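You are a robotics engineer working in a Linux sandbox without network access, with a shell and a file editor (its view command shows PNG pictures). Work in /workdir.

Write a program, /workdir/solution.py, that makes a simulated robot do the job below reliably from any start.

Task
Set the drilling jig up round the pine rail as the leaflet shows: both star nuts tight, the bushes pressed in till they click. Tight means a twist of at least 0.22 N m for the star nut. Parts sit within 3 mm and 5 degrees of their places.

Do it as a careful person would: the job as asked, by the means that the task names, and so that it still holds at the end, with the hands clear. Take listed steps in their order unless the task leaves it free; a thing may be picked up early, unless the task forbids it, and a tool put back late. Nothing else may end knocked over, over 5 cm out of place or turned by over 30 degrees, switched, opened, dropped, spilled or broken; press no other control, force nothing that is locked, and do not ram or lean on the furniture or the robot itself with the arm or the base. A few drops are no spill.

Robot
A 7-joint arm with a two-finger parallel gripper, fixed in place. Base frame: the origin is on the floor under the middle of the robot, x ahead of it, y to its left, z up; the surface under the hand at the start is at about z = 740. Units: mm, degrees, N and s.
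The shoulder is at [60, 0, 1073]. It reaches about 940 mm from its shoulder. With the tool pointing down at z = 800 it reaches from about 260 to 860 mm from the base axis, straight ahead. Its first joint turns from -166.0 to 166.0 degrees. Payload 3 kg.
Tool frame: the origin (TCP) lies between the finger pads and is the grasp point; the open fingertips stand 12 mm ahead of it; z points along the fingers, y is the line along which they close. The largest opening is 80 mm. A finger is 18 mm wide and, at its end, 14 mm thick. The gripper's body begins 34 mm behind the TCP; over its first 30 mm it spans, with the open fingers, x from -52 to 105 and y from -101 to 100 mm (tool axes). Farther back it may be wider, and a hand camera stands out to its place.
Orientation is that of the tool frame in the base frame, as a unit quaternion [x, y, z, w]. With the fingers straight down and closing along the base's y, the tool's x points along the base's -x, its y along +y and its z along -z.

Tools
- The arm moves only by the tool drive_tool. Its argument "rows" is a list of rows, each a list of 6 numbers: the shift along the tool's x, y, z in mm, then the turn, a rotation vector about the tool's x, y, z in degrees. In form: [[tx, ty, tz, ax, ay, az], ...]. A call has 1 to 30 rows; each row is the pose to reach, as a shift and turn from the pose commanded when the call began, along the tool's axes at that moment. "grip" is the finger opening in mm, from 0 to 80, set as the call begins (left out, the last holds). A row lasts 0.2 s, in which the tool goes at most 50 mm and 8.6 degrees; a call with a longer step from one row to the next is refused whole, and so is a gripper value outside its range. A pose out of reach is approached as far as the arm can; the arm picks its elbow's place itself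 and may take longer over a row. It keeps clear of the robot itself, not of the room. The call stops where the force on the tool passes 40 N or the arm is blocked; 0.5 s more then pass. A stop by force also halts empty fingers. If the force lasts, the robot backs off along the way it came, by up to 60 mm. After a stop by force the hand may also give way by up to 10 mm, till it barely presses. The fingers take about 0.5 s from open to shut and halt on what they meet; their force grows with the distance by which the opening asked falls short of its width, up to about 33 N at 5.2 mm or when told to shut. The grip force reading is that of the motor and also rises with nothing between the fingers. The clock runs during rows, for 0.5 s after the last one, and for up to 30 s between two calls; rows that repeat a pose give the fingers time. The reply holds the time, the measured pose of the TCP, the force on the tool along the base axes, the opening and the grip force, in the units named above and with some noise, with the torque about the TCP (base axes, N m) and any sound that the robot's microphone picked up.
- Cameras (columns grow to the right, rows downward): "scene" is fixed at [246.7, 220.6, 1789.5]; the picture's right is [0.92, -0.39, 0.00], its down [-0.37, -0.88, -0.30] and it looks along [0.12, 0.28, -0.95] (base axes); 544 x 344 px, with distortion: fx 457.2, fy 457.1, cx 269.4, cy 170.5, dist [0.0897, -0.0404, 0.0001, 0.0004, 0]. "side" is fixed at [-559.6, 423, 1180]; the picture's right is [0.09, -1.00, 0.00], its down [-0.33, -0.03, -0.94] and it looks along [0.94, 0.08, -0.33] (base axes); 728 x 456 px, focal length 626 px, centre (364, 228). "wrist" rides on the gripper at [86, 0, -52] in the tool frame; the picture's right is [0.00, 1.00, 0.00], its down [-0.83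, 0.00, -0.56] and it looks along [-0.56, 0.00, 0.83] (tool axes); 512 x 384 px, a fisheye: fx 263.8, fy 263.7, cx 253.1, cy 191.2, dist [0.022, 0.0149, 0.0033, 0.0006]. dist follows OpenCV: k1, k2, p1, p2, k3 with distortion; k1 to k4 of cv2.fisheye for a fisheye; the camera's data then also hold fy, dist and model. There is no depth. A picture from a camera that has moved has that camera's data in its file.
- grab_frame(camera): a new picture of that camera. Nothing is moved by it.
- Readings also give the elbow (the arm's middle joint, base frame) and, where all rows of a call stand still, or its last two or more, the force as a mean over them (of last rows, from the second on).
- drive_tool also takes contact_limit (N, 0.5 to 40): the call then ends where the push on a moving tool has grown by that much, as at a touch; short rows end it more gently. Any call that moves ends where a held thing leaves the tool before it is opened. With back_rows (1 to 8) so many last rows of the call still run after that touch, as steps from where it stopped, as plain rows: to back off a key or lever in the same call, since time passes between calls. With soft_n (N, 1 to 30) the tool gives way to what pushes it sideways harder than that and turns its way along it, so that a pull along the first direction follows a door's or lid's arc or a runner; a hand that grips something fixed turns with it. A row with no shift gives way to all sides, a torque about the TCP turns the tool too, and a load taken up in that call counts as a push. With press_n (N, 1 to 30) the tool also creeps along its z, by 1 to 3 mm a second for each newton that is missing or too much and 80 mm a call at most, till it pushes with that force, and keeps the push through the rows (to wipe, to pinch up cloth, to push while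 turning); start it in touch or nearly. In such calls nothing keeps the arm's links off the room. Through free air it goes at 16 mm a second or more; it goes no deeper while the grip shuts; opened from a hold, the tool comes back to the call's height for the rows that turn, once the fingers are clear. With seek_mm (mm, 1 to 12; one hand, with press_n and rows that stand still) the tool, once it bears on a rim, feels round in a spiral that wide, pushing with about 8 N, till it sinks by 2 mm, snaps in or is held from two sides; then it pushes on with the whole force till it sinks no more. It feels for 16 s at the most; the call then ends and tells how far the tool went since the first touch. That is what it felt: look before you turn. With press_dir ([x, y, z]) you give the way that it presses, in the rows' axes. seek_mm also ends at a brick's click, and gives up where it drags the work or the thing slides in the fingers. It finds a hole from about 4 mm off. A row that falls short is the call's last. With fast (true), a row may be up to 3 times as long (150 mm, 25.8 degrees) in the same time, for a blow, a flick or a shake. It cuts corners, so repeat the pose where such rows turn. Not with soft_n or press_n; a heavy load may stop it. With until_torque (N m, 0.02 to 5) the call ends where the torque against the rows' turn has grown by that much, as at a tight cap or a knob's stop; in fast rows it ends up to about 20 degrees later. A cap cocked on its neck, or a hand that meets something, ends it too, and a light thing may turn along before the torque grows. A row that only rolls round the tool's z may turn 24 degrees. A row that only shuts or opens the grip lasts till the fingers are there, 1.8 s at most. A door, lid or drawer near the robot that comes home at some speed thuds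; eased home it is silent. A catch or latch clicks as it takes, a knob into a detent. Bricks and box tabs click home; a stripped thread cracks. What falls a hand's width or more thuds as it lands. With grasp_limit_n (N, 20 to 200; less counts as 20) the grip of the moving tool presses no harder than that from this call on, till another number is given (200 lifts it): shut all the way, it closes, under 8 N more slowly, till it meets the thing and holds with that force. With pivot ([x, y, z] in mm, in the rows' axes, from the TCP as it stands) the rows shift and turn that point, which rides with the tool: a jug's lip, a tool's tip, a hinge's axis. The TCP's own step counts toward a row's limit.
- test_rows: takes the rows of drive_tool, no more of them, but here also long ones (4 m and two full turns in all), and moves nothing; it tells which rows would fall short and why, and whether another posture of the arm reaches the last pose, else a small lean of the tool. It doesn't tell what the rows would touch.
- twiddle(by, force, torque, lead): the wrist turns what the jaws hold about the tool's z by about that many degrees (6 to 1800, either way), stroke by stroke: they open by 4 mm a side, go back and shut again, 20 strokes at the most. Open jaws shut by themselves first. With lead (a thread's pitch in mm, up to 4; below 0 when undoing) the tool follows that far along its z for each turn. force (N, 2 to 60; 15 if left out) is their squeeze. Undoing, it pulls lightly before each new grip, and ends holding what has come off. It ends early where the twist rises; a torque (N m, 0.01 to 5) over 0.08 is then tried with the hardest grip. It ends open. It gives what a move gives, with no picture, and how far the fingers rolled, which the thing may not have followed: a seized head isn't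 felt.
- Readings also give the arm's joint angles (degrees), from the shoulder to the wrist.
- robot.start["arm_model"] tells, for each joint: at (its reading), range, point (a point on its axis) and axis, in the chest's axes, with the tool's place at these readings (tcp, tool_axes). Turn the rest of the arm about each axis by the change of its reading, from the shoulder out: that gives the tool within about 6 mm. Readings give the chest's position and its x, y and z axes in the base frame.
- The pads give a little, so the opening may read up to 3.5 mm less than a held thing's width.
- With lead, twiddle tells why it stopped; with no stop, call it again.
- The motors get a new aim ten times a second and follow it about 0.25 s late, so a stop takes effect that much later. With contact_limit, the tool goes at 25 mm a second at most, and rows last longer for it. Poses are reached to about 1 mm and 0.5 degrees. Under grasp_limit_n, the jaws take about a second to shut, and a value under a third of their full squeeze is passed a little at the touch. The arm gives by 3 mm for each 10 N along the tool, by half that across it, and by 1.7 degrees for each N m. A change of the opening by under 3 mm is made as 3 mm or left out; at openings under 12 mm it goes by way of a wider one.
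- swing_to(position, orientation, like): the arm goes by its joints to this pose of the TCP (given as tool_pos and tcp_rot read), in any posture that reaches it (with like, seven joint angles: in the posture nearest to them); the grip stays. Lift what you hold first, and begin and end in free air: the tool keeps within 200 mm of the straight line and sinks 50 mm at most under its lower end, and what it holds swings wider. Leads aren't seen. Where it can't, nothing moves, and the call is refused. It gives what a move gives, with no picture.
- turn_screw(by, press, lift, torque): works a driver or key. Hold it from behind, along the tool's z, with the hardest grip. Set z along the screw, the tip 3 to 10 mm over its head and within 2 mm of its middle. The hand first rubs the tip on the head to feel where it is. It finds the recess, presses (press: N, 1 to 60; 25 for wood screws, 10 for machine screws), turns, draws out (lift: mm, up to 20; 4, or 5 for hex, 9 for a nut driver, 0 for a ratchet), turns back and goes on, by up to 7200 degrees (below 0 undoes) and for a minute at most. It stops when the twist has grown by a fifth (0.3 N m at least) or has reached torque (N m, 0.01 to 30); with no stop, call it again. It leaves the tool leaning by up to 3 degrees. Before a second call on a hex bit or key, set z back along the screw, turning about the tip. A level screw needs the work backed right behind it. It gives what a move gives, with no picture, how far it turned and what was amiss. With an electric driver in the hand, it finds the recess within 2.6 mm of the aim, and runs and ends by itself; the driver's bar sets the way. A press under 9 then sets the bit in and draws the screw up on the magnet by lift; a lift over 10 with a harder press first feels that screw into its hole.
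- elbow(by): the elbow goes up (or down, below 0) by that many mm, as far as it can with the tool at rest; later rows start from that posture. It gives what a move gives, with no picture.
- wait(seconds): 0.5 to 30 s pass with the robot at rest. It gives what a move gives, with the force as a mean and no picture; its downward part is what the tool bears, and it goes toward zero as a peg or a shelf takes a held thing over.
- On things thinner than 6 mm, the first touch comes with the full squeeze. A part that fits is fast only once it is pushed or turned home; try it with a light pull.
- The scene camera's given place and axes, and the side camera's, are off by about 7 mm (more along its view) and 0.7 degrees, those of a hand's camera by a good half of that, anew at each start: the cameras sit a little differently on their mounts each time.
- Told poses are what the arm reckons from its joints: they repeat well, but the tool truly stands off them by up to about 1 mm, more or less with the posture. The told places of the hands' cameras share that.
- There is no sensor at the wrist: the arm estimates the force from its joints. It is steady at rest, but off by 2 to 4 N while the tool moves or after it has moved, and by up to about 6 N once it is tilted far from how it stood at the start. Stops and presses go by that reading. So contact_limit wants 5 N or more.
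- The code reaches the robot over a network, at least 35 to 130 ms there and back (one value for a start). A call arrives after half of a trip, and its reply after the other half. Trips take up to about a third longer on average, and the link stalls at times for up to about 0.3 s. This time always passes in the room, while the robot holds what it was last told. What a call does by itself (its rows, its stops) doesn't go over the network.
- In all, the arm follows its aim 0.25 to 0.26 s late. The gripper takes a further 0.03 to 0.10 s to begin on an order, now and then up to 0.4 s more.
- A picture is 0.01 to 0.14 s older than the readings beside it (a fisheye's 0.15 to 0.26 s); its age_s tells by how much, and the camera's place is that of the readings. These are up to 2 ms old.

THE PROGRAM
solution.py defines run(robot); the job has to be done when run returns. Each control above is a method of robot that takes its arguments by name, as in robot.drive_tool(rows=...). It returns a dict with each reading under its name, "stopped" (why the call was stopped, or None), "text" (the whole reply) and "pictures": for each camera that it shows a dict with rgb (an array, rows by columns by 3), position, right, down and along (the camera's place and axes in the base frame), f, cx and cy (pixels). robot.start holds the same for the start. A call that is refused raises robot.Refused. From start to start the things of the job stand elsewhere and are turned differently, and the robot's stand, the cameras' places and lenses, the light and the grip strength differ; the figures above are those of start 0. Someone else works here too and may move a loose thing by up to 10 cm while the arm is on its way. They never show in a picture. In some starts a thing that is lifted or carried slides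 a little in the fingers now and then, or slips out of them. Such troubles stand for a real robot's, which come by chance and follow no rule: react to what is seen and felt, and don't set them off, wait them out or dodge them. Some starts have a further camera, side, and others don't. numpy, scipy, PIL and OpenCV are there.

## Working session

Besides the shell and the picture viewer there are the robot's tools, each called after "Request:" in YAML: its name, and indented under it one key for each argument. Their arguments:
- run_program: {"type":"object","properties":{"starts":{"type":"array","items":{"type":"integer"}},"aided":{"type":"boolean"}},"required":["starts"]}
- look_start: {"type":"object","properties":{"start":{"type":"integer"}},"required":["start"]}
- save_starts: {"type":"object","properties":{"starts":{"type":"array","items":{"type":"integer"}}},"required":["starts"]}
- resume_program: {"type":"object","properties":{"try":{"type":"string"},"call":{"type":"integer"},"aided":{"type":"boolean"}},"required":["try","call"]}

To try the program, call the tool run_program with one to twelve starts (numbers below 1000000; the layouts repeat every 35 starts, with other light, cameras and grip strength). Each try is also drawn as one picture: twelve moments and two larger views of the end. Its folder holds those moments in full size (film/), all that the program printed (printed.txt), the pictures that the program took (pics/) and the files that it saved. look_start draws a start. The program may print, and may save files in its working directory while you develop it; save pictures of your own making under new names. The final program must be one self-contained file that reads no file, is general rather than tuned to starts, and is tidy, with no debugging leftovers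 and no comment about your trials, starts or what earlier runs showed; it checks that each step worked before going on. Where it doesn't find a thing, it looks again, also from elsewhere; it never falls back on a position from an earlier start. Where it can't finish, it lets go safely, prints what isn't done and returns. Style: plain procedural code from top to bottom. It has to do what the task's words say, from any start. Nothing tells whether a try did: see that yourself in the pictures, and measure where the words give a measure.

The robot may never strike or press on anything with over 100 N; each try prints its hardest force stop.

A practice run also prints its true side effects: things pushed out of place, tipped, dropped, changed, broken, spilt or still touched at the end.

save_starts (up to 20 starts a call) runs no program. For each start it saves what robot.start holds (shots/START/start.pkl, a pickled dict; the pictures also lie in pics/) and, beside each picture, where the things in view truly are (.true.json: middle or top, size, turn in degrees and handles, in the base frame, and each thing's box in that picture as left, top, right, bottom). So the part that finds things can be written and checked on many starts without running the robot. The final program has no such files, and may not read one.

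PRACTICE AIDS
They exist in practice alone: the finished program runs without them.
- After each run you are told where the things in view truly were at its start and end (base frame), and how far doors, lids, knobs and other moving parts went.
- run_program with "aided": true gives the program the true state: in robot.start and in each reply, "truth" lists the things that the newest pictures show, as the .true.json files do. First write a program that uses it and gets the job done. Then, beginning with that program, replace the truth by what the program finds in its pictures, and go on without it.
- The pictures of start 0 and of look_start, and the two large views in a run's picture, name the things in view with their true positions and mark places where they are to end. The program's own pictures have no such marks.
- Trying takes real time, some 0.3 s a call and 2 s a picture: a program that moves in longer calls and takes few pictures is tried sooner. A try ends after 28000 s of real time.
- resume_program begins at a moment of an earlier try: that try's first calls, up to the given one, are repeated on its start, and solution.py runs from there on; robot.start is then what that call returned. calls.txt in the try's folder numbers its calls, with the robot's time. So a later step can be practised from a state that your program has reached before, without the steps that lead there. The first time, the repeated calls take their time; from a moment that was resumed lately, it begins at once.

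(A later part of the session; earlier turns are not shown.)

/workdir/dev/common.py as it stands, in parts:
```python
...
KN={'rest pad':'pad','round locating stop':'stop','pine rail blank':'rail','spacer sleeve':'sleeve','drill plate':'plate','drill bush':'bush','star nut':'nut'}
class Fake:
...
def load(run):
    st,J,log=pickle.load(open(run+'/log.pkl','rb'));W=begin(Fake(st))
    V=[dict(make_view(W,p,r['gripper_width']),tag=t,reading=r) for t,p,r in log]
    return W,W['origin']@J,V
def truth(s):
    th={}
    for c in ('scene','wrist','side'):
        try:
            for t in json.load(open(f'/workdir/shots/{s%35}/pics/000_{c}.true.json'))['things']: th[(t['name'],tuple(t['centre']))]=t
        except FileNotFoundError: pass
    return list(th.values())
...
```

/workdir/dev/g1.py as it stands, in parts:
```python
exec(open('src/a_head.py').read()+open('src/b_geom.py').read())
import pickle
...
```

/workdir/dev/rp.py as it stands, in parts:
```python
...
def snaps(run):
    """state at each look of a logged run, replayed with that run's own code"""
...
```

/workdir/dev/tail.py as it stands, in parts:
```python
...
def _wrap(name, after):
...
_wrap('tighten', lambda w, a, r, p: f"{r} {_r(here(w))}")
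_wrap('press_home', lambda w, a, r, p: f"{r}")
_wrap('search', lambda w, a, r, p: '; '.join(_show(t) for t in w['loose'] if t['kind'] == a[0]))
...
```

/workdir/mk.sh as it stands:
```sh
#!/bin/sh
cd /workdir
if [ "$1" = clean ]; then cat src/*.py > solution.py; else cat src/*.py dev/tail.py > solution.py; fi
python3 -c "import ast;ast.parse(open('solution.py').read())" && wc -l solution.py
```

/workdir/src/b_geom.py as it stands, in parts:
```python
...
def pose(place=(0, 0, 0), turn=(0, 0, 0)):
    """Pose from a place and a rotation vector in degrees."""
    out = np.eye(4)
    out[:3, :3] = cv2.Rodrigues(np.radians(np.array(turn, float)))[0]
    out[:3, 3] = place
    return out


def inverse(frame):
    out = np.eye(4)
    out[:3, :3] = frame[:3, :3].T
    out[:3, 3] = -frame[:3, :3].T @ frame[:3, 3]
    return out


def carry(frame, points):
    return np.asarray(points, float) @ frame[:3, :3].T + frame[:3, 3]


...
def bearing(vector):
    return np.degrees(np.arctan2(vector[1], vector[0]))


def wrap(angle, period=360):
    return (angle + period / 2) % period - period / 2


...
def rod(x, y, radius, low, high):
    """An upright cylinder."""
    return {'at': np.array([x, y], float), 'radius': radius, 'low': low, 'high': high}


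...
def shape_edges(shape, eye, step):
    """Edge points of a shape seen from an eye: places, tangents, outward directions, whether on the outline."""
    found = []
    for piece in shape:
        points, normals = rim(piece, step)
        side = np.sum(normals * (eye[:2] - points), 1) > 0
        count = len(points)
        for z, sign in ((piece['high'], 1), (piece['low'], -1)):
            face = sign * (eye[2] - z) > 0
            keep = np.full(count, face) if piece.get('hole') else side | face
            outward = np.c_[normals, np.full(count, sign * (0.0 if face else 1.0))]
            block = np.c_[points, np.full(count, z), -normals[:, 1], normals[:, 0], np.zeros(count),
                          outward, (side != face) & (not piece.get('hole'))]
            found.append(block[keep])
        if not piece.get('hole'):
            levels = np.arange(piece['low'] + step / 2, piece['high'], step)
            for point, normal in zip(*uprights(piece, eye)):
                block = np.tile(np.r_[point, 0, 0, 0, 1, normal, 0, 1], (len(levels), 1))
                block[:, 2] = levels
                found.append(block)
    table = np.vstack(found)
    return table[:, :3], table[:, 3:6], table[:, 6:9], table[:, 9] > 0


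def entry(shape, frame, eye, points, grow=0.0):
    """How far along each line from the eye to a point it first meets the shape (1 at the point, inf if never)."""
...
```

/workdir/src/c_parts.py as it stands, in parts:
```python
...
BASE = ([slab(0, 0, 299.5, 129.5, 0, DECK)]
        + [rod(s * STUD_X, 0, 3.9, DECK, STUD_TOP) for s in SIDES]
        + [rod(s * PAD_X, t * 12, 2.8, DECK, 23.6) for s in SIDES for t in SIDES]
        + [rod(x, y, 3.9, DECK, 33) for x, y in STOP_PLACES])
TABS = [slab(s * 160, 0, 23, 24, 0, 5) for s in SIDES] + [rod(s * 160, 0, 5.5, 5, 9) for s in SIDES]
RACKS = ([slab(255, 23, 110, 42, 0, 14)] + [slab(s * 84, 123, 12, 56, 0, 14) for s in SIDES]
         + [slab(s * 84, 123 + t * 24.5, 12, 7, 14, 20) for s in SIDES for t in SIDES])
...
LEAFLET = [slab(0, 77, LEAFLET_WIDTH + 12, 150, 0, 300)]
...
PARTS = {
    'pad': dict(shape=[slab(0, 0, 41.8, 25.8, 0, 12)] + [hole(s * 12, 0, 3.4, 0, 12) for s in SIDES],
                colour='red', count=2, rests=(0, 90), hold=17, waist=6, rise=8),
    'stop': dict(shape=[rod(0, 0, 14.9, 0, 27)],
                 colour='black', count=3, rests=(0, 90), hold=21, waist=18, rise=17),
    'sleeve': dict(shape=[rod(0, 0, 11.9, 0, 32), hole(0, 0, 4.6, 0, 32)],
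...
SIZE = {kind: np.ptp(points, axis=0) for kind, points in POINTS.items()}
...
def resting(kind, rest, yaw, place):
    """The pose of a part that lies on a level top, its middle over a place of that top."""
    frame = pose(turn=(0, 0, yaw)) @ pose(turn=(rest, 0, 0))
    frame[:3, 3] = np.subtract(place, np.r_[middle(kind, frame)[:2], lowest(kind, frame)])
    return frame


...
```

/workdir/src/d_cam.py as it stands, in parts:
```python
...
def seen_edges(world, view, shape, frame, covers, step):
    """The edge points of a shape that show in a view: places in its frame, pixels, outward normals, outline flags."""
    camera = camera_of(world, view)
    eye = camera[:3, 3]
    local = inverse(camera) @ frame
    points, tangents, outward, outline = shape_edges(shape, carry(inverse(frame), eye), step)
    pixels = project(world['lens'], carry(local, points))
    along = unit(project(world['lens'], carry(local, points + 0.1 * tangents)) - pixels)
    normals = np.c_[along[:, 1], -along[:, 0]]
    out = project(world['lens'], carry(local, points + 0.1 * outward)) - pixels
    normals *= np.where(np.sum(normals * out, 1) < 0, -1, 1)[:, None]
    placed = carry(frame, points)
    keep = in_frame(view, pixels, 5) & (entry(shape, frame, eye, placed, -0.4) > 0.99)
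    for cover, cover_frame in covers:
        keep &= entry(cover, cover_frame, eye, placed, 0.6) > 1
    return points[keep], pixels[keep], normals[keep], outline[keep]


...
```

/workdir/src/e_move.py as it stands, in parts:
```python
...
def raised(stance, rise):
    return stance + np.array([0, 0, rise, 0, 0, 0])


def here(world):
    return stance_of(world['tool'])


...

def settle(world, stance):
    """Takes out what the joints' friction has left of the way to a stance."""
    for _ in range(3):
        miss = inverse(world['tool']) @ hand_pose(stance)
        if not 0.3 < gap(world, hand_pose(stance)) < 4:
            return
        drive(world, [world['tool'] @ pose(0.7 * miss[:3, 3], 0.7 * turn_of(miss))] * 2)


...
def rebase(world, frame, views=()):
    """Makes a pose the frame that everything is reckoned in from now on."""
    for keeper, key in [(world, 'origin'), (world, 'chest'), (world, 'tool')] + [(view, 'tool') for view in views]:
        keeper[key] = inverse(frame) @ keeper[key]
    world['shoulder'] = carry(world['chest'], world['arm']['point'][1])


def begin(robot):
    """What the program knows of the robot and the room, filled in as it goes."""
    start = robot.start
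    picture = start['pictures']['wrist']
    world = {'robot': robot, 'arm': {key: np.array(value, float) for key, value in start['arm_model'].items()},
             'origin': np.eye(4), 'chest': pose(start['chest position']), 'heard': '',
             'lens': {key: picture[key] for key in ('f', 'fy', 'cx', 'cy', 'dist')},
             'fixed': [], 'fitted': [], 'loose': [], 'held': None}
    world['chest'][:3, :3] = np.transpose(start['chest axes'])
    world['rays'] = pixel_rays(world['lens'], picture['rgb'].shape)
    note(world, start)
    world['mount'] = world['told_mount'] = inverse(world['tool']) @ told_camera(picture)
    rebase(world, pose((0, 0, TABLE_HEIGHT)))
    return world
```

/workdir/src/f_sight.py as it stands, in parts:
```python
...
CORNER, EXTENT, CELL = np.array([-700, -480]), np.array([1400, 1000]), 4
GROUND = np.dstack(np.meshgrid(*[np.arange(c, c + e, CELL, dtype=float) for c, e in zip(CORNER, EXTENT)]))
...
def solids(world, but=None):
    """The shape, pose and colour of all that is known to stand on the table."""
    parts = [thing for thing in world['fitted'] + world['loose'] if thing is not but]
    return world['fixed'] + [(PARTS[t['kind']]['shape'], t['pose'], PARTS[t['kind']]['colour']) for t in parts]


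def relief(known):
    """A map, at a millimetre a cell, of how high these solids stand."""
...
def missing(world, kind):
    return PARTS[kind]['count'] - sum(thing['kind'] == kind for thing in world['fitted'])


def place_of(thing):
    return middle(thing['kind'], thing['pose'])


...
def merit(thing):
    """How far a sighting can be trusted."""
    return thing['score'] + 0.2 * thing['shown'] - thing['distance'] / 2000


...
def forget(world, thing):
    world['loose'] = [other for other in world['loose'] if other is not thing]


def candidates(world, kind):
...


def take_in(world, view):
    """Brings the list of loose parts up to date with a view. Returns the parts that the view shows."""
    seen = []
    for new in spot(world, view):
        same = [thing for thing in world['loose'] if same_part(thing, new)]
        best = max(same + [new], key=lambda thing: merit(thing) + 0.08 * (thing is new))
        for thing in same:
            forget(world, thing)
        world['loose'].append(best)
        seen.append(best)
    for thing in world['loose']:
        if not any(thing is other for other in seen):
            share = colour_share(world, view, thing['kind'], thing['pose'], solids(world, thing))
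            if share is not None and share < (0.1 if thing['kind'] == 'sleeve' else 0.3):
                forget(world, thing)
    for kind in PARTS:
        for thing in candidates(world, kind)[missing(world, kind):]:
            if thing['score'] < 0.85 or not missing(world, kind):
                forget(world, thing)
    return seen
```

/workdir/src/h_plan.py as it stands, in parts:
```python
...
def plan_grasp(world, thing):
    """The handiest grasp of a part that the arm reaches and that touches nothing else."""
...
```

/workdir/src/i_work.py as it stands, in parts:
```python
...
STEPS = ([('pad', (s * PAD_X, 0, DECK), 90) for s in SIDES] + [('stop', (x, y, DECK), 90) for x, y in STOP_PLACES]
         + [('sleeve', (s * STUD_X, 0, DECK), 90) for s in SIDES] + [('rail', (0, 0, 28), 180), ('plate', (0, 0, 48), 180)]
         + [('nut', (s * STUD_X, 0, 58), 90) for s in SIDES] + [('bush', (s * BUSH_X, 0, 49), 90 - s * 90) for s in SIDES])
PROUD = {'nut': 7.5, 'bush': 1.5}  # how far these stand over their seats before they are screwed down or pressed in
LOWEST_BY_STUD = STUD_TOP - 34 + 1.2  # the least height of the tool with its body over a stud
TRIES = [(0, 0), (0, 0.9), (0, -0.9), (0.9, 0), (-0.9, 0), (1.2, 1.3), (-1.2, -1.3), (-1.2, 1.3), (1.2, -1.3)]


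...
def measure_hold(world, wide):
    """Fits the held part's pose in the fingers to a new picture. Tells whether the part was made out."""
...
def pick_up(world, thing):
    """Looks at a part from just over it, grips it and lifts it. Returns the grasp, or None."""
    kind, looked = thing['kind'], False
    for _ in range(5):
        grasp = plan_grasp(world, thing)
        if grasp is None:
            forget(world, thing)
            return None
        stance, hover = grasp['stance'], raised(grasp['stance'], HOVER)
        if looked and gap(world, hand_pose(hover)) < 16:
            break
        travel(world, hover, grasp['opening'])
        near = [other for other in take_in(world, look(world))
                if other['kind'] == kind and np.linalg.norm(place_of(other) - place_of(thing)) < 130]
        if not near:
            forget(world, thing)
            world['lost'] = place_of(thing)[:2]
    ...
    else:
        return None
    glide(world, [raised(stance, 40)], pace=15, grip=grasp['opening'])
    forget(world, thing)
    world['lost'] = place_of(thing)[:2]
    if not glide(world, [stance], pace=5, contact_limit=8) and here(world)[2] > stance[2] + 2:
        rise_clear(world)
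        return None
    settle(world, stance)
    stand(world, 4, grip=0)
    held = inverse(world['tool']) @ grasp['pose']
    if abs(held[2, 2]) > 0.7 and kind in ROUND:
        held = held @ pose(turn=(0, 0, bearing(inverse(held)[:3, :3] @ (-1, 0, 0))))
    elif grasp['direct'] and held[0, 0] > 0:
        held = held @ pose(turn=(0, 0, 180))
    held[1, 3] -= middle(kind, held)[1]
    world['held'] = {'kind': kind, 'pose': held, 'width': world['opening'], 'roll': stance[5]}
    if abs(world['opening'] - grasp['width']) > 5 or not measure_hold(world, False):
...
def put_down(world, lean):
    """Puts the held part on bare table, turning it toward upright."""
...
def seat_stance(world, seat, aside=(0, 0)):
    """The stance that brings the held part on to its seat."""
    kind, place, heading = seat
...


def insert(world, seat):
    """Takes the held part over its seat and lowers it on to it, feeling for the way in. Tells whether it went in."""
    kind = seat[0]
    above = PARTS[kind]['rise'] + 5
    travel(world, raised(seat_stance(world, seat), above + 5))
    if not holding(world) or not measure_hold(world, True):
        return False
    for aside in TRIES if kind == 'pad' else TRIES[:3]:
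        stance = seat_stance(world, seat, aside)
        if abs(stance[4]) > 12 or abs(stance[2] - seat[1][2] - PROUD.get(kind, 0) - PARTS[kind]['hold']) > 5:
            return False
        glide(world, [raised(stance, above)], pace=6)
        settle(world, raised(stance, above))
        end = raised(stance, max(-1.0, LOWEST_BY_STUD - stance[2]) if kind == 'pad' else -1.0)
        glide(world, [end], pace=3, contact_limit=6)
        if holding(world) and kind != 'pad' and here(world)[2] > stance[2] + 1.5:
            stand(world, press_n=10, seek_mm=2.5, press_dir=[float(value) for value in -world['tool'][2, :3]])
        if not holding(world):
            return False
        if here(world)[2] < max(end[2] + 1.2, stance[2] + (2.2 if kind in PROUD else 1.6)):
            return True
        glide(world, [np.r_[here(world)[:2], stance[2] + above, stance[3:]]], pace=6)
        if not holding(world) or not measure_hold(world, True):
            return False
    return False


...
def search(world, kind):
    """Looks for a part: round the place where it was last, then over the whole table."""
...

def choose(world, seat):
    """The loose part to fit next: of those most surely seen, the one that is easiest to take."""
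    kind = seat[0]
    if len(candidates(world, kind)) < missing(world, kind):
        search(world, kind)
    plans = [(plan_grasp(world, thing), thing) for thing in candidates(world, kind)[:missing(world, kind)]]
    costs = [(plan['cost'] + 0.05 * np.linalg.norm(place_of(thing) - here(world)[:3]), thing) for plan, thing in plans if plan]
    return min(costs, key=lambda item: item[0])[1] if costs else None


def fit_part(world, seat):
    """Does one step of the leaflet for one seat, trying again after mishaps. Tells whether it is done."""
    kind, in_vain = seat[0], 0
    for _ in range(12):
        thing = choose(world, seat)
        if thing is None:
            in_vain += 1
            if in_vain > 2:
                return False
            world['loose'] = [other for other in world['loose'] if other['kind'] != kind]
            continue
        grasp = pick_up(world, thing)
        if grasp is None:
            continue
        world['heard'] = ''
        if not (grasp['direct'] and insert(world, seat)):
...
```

View /workdir/dev/t.png

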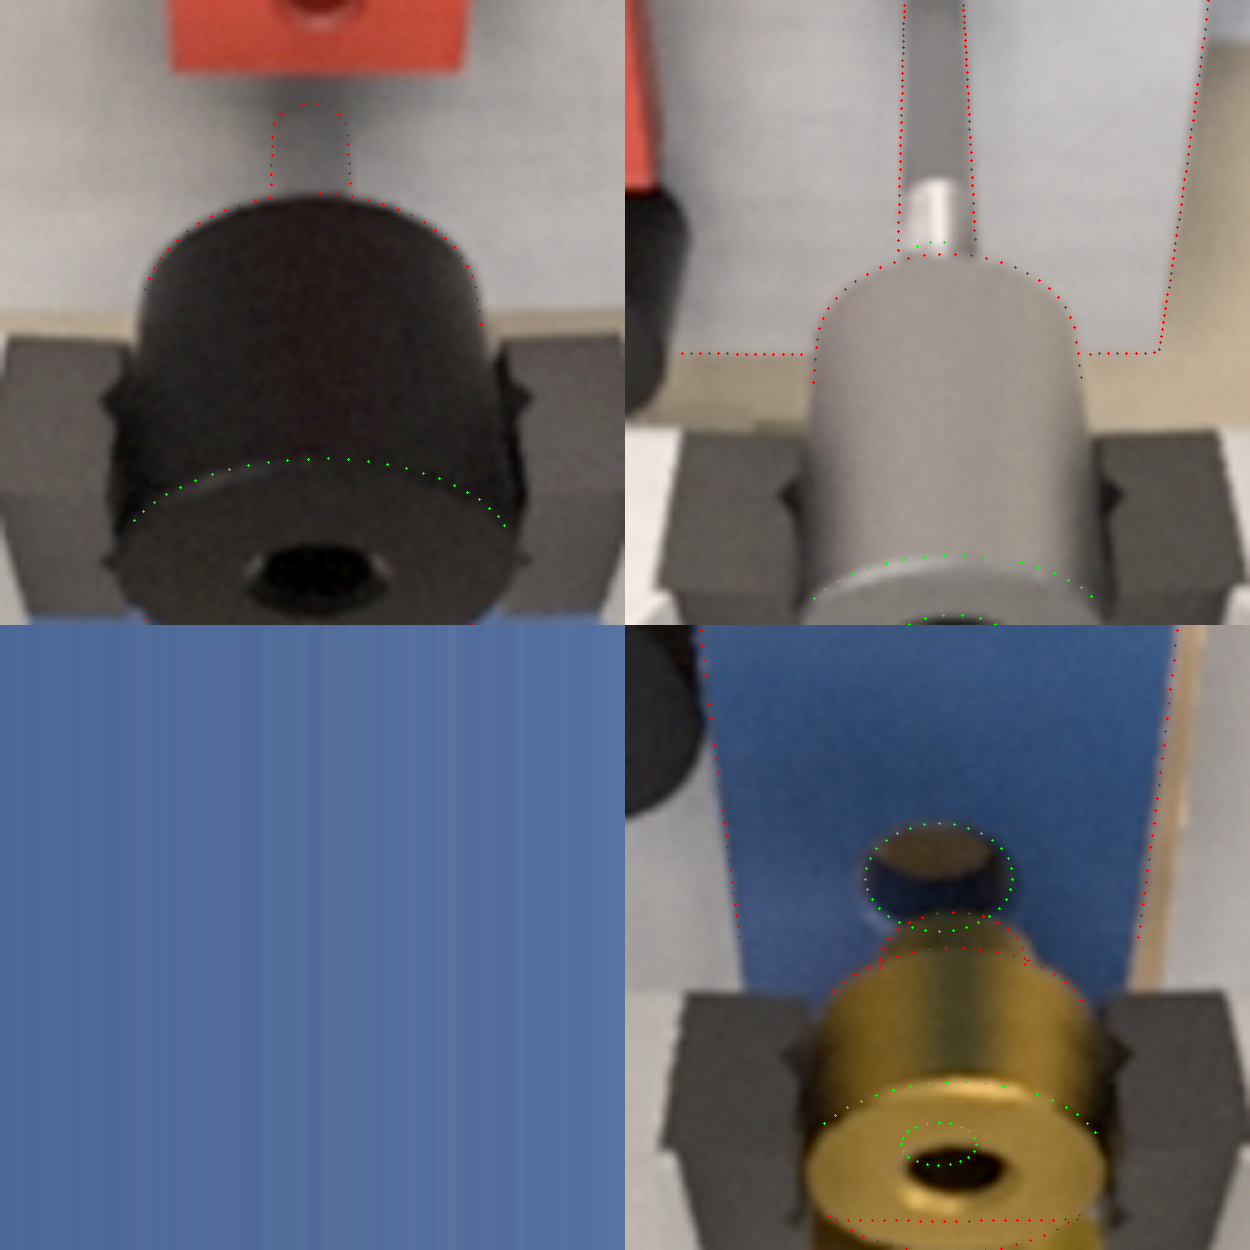

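```bash
cd /workdir && cat > dev/sim.py <<'E'
exec(open('/workdir/dev/common.py').read())
def truth_world(s,rng=None):
    st=pickle.load(open(f'/workdir/shots/{s}/start.pkl','rb'));W=begin(Fake(st));T=truth(s)
    p=[t for t in T if t['name']=='drill plate'][0]
    J=min((pose((*p['centre'][:2],740),(0,0,p['yaw']+a))@pose((0,-123,0)) for a in (0,180)),key=lambda J:np.linalg.norm(J[:2,3]))
    rebase(W,W['origin']@J);Ji=inverse(J)
    x,y=GROUND[...,0],GROUND[...,1];W['top']=((x<430)&(y>-312)).astype(np.uint8);W['ours']=W['top']
    L=[t for t in T if t['name']=='jig leaflet']
    if L:
        c=carry(Ji,L[0]['centre']);yaw=wrap(L[0]['yaw']-bearing(J[:3,0]),180)
        F=pose((*c[:2],0),(0,0,yaw))@pose((0,-67,0))@pose(turn=(-26.5,0,0))
    else: F=pose((0,230,0))@pose(turn=(-26.5,0,0));print('no leaflet')
    W['fixed']=[(BASE+TABS,np.eye(4),'grey'),(RACKS,np.eye(4),'table'),(LEAFLET,F,'print')]
    for t in T:
        if t['name'] in KN:
            k=KN[t['name']];c=carry(Ji,t['centre']);yaw=t['yaw']-bearing(J[:3,0])+90*(k=='pad')
            if rng is not None: c[:2]+=rng.normal(0,.8,2);yaw+=rng.normal(0,1)
            W['loose'].append(dict(kind=k,pose=resting(k,90*(t['tilt']>45),yaw,(c[0],c[1],14*(k=='plate'))),score=1,shown=1,distance=200))
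    W['bare']=(W['top']&(relief(solids(W))[::CELL,::CELL]==0)&(x>-500)).astype(np.uint8)
    return W
if __name__=='__main__':
  for s in map(int,sys.argv[1:]) if len(sys.argv)>1 else range(35):
    W=truth_world(s,np.random.default_rng(s));out=[]
    if len(W['loose'])!=13: out.append(f"only {len(W['loose'])}")
    for seat in STEPS:
        k=seat[0];P=[(plan_grasp(W,t),t) for t in candidates(W,k)]
        if not P: continue
        g,t=min(P,key=lambda p:p[0]['cost'] if p[0] else 1e9)
        if not g: out.append(f"NONE:{k}{place_of(t)[:2].round().tolist()}")
        elif g['cost']>20 and (g['margin']<7 or g['direct'] or g['cost']>145): out.append(f"{k}:{'d' if g['direct'] else 'i'}{g['margin']}/{g['cost']:.0f}/l{g['stance'][4]:.0f}r{g['stance'][5]:.0f}")
        forget(W,t);W['fitted'].append(dict(kind=k,pose=pose(seat[1],(0,0,seat[2]))))
    print(s,W['fixed'][2][1][:2,3].round(),*out,flush=True)
E
time python3 dev/sim.py
```

```text
no leaflet
0 [  0. 230.]
no leaflet
1 [  0. 230.]
no leaflet
2 [  0. 230.] NONE:pad[34.0, 160.0] NONE:bush[104.0, 230.0]
no leaflet
3 [  0. 230.] pad:d2/30/l0r0
no leaflet
4 [  0. 230.] NONE:stop[181.0, 249.0] bush:i2/253/l-20r0
no leaflet
5 [  0. 230.]
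no leaflet
6 [  0. 230.]
no leaflet
7 [  0. 230.]
no leaflet
8 [  0. 230.] NONE:nut[244.0, 258.0]
no leaflet
9 [  0. 230.]
no leaflet
10 [  0. 230.]
no leaflet
11 [  0. 230.]
no leaflet
12 [  0. 230.]
no leaflet
13 [  0. 230.]
no leaflet
14 [  0. 230.] pad:i2/126/l0r0
no leaflet
15 [  0. 230.] stop:i7/147/l-45r0 nut:d7/24/l0r0
no leaflet
16 [  0. 230.]
no leaflet
17 [  0. 230.]
no leaflet
18 [  0. 230.]
no leaflet
19 [  0. 230.]
no leaflet
20 [  0. 230.] NONE:nut[228.0, 267.0]
no leaflet
21 [  0. 230.] rail:i7/212/l20r-7
no leaflet
22 [  0. 230.]
no leaflet
23 [  0. 230.]
no leaflet
24 [  0. 230.] rail:d2/108/l0r7
no leaflet
25 [  0. 230.] pad:d2/32/l0r0
no leaflet
26 [  0. 230.]
no leaflet
27 [  0. 230.] pad:d2/28/l0r0
no leaflet
28 [  0. 230.]
no leaflet
29 [  0. 230.]
no leaflet
30 [  0. 230.] nut:d2/43/l0r0
no leaflet
31 [  0. 230.]
no leaflet
32 [  0. 230.] stop:d7/20/l0r0
no leaflet
33 [  0. 230.] plate:d2/30/l0r0
no leaflet
34 [  0. 230.]
real	1m29.910s
user	1m27.169s
sys	0m2.795s
```

```bash
cd /workdir && cat > dev/q5.py <<'E'
import pickle,glob,sys,numpy as np
for run in sys.argv[1:]:
    start,log=pickle.load(open(glob.glob(f'runs/{run}*')[0]+'/replay.pkl','rb'))
    cur=[]
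    for n,k,r in log:
        if n=='twiddle': print('  tw',round(r['tool_pos'][2]-740,1),r['gripper_width'],(r['stopped'] or '')[:30],'|',r['text'].split('\n')[-1][:0],end='')
        elif n=='drive_tool' and k['rows'][0]==[0,0,0,0,0,1.0]: cur.append((r['torque'][2],r['gripper_width'],r['gripper_force']))
        elif cur: c=np.array(cur);print('\n',run,len(c),(c[:,0]*100).astype(int).tolist(),c[0,1],c[-1,1],c[-1,2]);cur=[]
E
python3 dev/q5.py 019_start4 019_start0 019_start24
```

```text
  tw 89.0 54.4  |   tw 87.4 54.2  |   tw 86.1 54.2 the twist at the wrist rose to | 
 019_start4 20 [-5, -3, 12, -4, -7, 9, 56, 39, 4, 52, -6, 16, 23, 23, 22, 57, 73, 34, 37, 55] 35.2 35.4 40.8
  tw 88.6 54.4  |   tw 86.0 54.4  |   tw 86.0 54.4 the twist at the wrist rose to | 
 019_start4 18 [45, 4, -4, -4, 62, -16, 27, 42, 50, -6, -4, -2, 48, 78, 37, 69, 32, 92] 35.2 35.2 41.6
  tw 88.9 54.5  |   tw 85.6 54.5  |   tw 84.7 54.5 the twist at the wrist rose to | 
 019_start0 12 [18, 34, 52, 23, 10, 54, 63, 27, 34, 65, 62, 56] 35.3 35.3 33.3
  tw 88.6 54.5  |   tw 86.5 54.2  |   tw 86.1 54.2 the twist at the wrist rose to | 
 019_start0 12 [20, 56, 13, -12, 47, 59, 8, 57, 70, 75, 74, 68] 35.3 35.3 32.9
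  tw 89.6 54.4  |   tw 87.1 54.4  |   tw 86.2 54.4 the twist at the wrist rose to | 
 019_start24 12 [42, 46, 53, 42, 28, 36, 31, 40, 42, 43, 32, 79] 35.1 35.1 35.5
  tw 90.6 54.0  |   tw 88.8 54.4  |   tw 87.1 54.4 the twist at the wrist rose to | 
 019_start24 12 [55, 63, 36, 40, 54, 28, 28, 41, 38, 78, 79, 45] 35.1 35.1 35.7
```

```bash
cd /workdir && python3 - <<'E'
p='src/e_move.py';s=open(p).read()
a=s.index('def settle');b=s.index('def gap')
s=s[:a]+s[b:]
s=s.replace("'loose': [], 'held': None}","'loose': [], 'held': None, 'felt': []}")
open(p,'w').write(s)

p='src/b_geom.py';s=open(p).read()
s=s.replace("""            block = np.c_[points, np.full(count, z), -normals[:, 1], normals[:, 0], np.zeros(count),
""","""            bevel = piece.get('bevel', 0) / 2
            block = np.c_[points - bevel * normals, np.full(count, z - sign * bevel),
                          -normals[:, 1], normals[:, 0], np.zeros(count),
""")
open(p,'w').write(s)
p='src/d_cam.py';s=open(p).read()
s=s.replace("(entry(shape, frame, eye, placed, -0.4) > 0.99)","(entry(shape, frame, eye, placed, -0.6) > 0.99)")
open(p,'w').write(s)

p='src/i_work.py';s=open(p).read()
s=s.replace("    settle(world, stance)\n","").replace("        settle(world, raised(stance, above))\n","")
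s=s.replace("""TRIES = [(0, 0), (0, 0.9), (0, -0.9), (0.9, 0), (-0.9, 0), (1.2, 1.3), (-1.2, -1.3), (-1.2, 1.3), (1.2, -1.3)]
""","""TRIES = [(0, 0)] + [(reach * np.cos(angle), reach * np.sin(angle))
                    for reach in (1.1, 2.1) for angle in np.radians([45, 225, 135, 315, 90, 270, 0, 180])]
""")
s=s.replace("""        stance = seat_stance(world, seat, aside)
""","""        stance = seat_stance(world, seat, np.mean(world['felt'][-3:] or [(0, 0)], axis=0) + aside)
""")
s=s.replace("""(2.2 if kind in PROUD else 1.6)):
            return True""","""(2.2 if kind in PROUD else 1.6)):
            if kind != 'rail':
                world['felt'].append(np.clip((here(world) - seat_stance(world, seat))[:2], -2, 2))
            return True""")
s=s.replace("""        if grasp is None:
            forget(world, thing)
            return None
""","""        if grasp is None:
            return None
""")
a=s.index('def choose');b=s.index('def fit_part')
s=s[:a]+'''def choose(world, things):
    """Of these loose parts, the one that is easiest to take, or None where none can be taken."""
    plans = [(plan_grasp(world, thing), thing) for thing in things]
    costs = [(plan['cost'] + 0.05 * np.linalg.norm(place_of(thing) - here(world)[:3]), thing)
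             for plan, thing in plans if plan]
    return min(costs, key=lambda item: item[0])[1] if costs else None


def make_room(world, things):
    """Moves aside a loose part that keeps the fingers from one of these. Tells whether there was one."""
    for thing in things:
        near = [other for other in world['loose'] if other is not thing
                and np.linalg.norm(place_of(other) - place_of(thing)) < 130 + SIZE[other['kind']][0] / 2]
        rests = [[part for part in world['loose'] if part is not other] for other in near]
        other = choose(world, [other for other, rest in zip(near, rests) if plan_grasp(dict(world, loose=rest), thing)])
        if other is not None:
            grasp = pick_up(world, other)
            if grasp is not None:
                put_down(world, grasp['stance'][4])
            return True
    return False


'''+s[b:]
s=s.replace("""        thing = choose(world, seat)
        if thing is None:
            in_vain += 1
""","""        if len(candidates(world, kind)) < missing(world, kind):
            search(world, kind)
        things = candidates(world, kind)[:missing(world, kind)]
        thing = choose(world, things)
        if thing is None and make_room(world, things):
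            continue
        if thing is None:
            in_vain += 1
""")
open(p,'w').write(s)
p='src/f_sight.py';s=open(p).read()
s=s.replace("""        best = max(same + [new], key=lambda thing: merit(thing) + 0.08 * (thing is new))
""","""        lead = 0.3 if new['distance'] < 220 else 0.03
        best = max(same + [new], key=lambda thing: merit(thing) + lead * (thing is new))
""")
open(p,'w').write(s)
E
cat > dev/q6.py <<'E'
exec(open('/workdir/dev/rp.py').read())
import re
D=[]
for run in sys.argv[1:]:
    S,log=snaps(run)
    offs=[int(m[1]) for m in re.finditer(r'\[(\d+) \d+s\] insert: True off (\[.*\])',open(glob.glob(f'runs/{run}*')[0]+'/trace.txt').read())]
    for s in S:
        if s['fn'][:2]==['measure_hold','insert']:
            i=next(i for i in offs if i>s['i'])
            if any(s['i']<x['i']<i for x in S): continue
            D.append((run,s,carry(s['w']['origin'],log[i-1][2]['tool_pos'])))
for bev in (0,0.6,1.0,1.4):
    for k in PARTS:
        for pc in PARTS[k]['shape']:
            if not pc.get('hole'): pc['bevel']=bev
    R={}
    for run,s,fin in D:
        if s['seat'][2]!=90: continue
        W=dict(s['w'],held=dict(s['w']['held']));look=lambda w:s['view']
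        measure_hold(W,True);measure_hold(W,False);st=seat_stance(W,s['seat'])
        R.setdefault(run,{}).setdefault(s['seat'][0],[]).append(round(float(fin[1]-st[1]),1))
    print(bev,*R.values(),sep='\n  ')
E
python3 dev/q6.py 019_start4 019_start0 019_start24
```

```text
0
  {'pad': [0.8, 1.1], 'stop': [2.0, 1.8, 2.2], 'sleeve': [1.1, 1.0], 'nut': [1.6, 1.6]}
  {'pad': [0.1, -0.5], 'stop': [1.2, 1.0, 1.3], 'sleeve': [1.0, 0.1], 'nut': [1.7, 0.3]}
  {'pad': [0.2, -0.4], 'stop': [1.2, 0.5, 0.9], 'sleeve': [0.1, 0.4], 'nut': [0.5, 0.3]}
0.6
  {'pad': [-1.3, 0.4], 'stop': [0.3, 0.1, 0.5], 'sleeve': [-0.4, -0.5], 'nut': [-0.7, -0.4]}
  {'pad': [-1.6, -1.2], 'stop': [-0.4, -0.6, -0.4], 'sleeve': [-0.6, -1.8], 'nut': [-0.5, -2.0]}
  {'pad': [-0.6, -2.1], 'stop': [-0.6, -1.2, -2.3], 'sleeve': [-1.4, -1.1], 'nut': [-0.9, -1.3]}
1.0
  {'pad': [-0.1, -1.9], 'stop': [-1.0, -1.1, -0.8], 'sleeve': [-4.4, -5.6], 'nut': [-1.4, -1.5]}
  {'pad': [1.3, -2.7], 'stop': [-1.6, -2.0, -1.6], 'sleeve': [-2.0, -2.1], 'nut': [-1.6, -3.0]}
  {'pad': [-2.4, -1.3], 'stop': [-2.0, -2.5, -2.2], 'sleeve': [-3.1, -1.9], 'nut': [-2.3, -2.5]}
1.4
  {'pad': [-0.3, -3.3], 'stop': [-2.2, -2.3, -2.0], 'sleeve': [-2.2, -2.2], 'nut': [-2.7, -2.8]}
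  {'pad': [-0.8, -1.6], 'stop': [-2.8, -3.1, -2.8], 'sleeve': [-3.2, -4.3], 'nut': [-3.0, -4.3]}
  {'pad': [-0.8, -5.2], 'stop': [-3.2, -3.7, -4.2], 'sleeve': [-4.5, -4.2], 'nut': [-3.8, -3.8]}
```

```bash
cd /workdir && python3 - <<'E'
p='src/b_geom.py';s=open(p).read()
s=s.replace("""            bevel = piece.get('bevel', 0) / 2
            block = np.c_[points - bevel * normals, np.full(count, z - sign * bevel),
                          -normals[:, 1], normals[:, 0], np.zeros(count),
""","""            block = np.c_[points, np.full(count, z), -normals[:, 1], normals[:, 0], np.zeros(count),
""")
open(p,'w').write(s)
p='src/d_cam.py';s=open(p).read()
s=s.replace("(entry(shape, frame, eye, placed, -0.6) > 0.99)","(entry(shape, frame, eye, placed, -0.4) > 0.99)")
open(p,'w').write(s)
p='dev/q6.py';s=open(p).read()
s=s.replace("for bev in (0,0.6,1.0,1.4):","for bev in ((14.9,0,27),(14.5,0,27),(14.7,0,26.6),(14.6,0,26.7)):")
s=s.replace("""    for k in PARTS:
        for pc in PARTS[k]['shape']:
            if not pc.get('hole'): pc['bevel']=bev
""","""    PARTS['stop']['shape']=[rod(0,0,*bev)]
""").replace("if s['seat'][2]!=90: continue","if s['seat'][0]!='stop': continue")
open(p,'w').write(s)
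E
python3 dev/q6.py 019_start4 019_start0 019_start24
```

```text
(14.9, 0, 27)
  {'stop': [2.0, 1.8, 2.2]}
  {'stop': [1.2, 1.0, 1.3]}
  {'stop': [1.2, 0.5, 0.9]}
(14.5, 0, 27)
  {'stop': [0.8, 0.8, 0.9]}
  {'stop': [0.3, -0.2, 0.2]}
  {'stop': [-0.0, -0.6, 0.1]}
(14.7, 0, 26.6)
  {'stop': [0.9, 0.7, 1.0]}
  {'stop': [0.2, -0.1, 0.2]}
  {'stop': [-0.0, -0.7, -1.8]}
(14.6, 0, 26.7)
  {'stop': [0.7, 0.5, 0.9]}
  {'stop': [0.0, -0.3, 0.0]}
  {'stop': [-0.2, -0.8, -1.9]}
```

```bash
cd /workdir && sed -i "s/rod(0, 0, 14.9, 0, 27)/rod(0, 0, 14.6, 0, 27)/" src/c_parts.py && cat > dev/sum.py <<'E'
import sys,glob,re
for d in sorted(glob.glob(f'/workdir/runs/{sys.argv[1]}*')):
    try: L=open(d+'/trace.txt').read().split('\n')
    except FileNotFoundError: print(d,'no trace');continue
    print('==',d.split('/')[-1],L[0][:70],L[1].split(':')[-1],L[-2])
    for i,l in enumerate(L[2:],2):
        m=re.search(r'd\[(.*?)\] turn\[(.*?)\]',l)
        bad=any(w in l for w in ('FAILED','False','SHORT','search','left the','LOST','Error','line ','crack','thud','blocked','make_room','inject','passed')) and 'direct=False' not in l
        if m: bad=bad or max(abs(x) for x in eval(m[1]))>2.8 or max(abs(x) for x in eval(m[2]))>5
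        if bad: print('  ',l[:int(sys.argv[2]) if len(sys.argv)>2 else 150])
E
python3 - <<'E'
p='/workdir/dev/tail.py';s=open(p).read()
s=s.replace("_wrap('press_home'","_wrap('make_room', lambda w, a, r, p: f\"{r}\")\n_wrap('press_home'")
open(p,'w').write(s)
E
./mk.sh
```

```text
1489 solution.py
```

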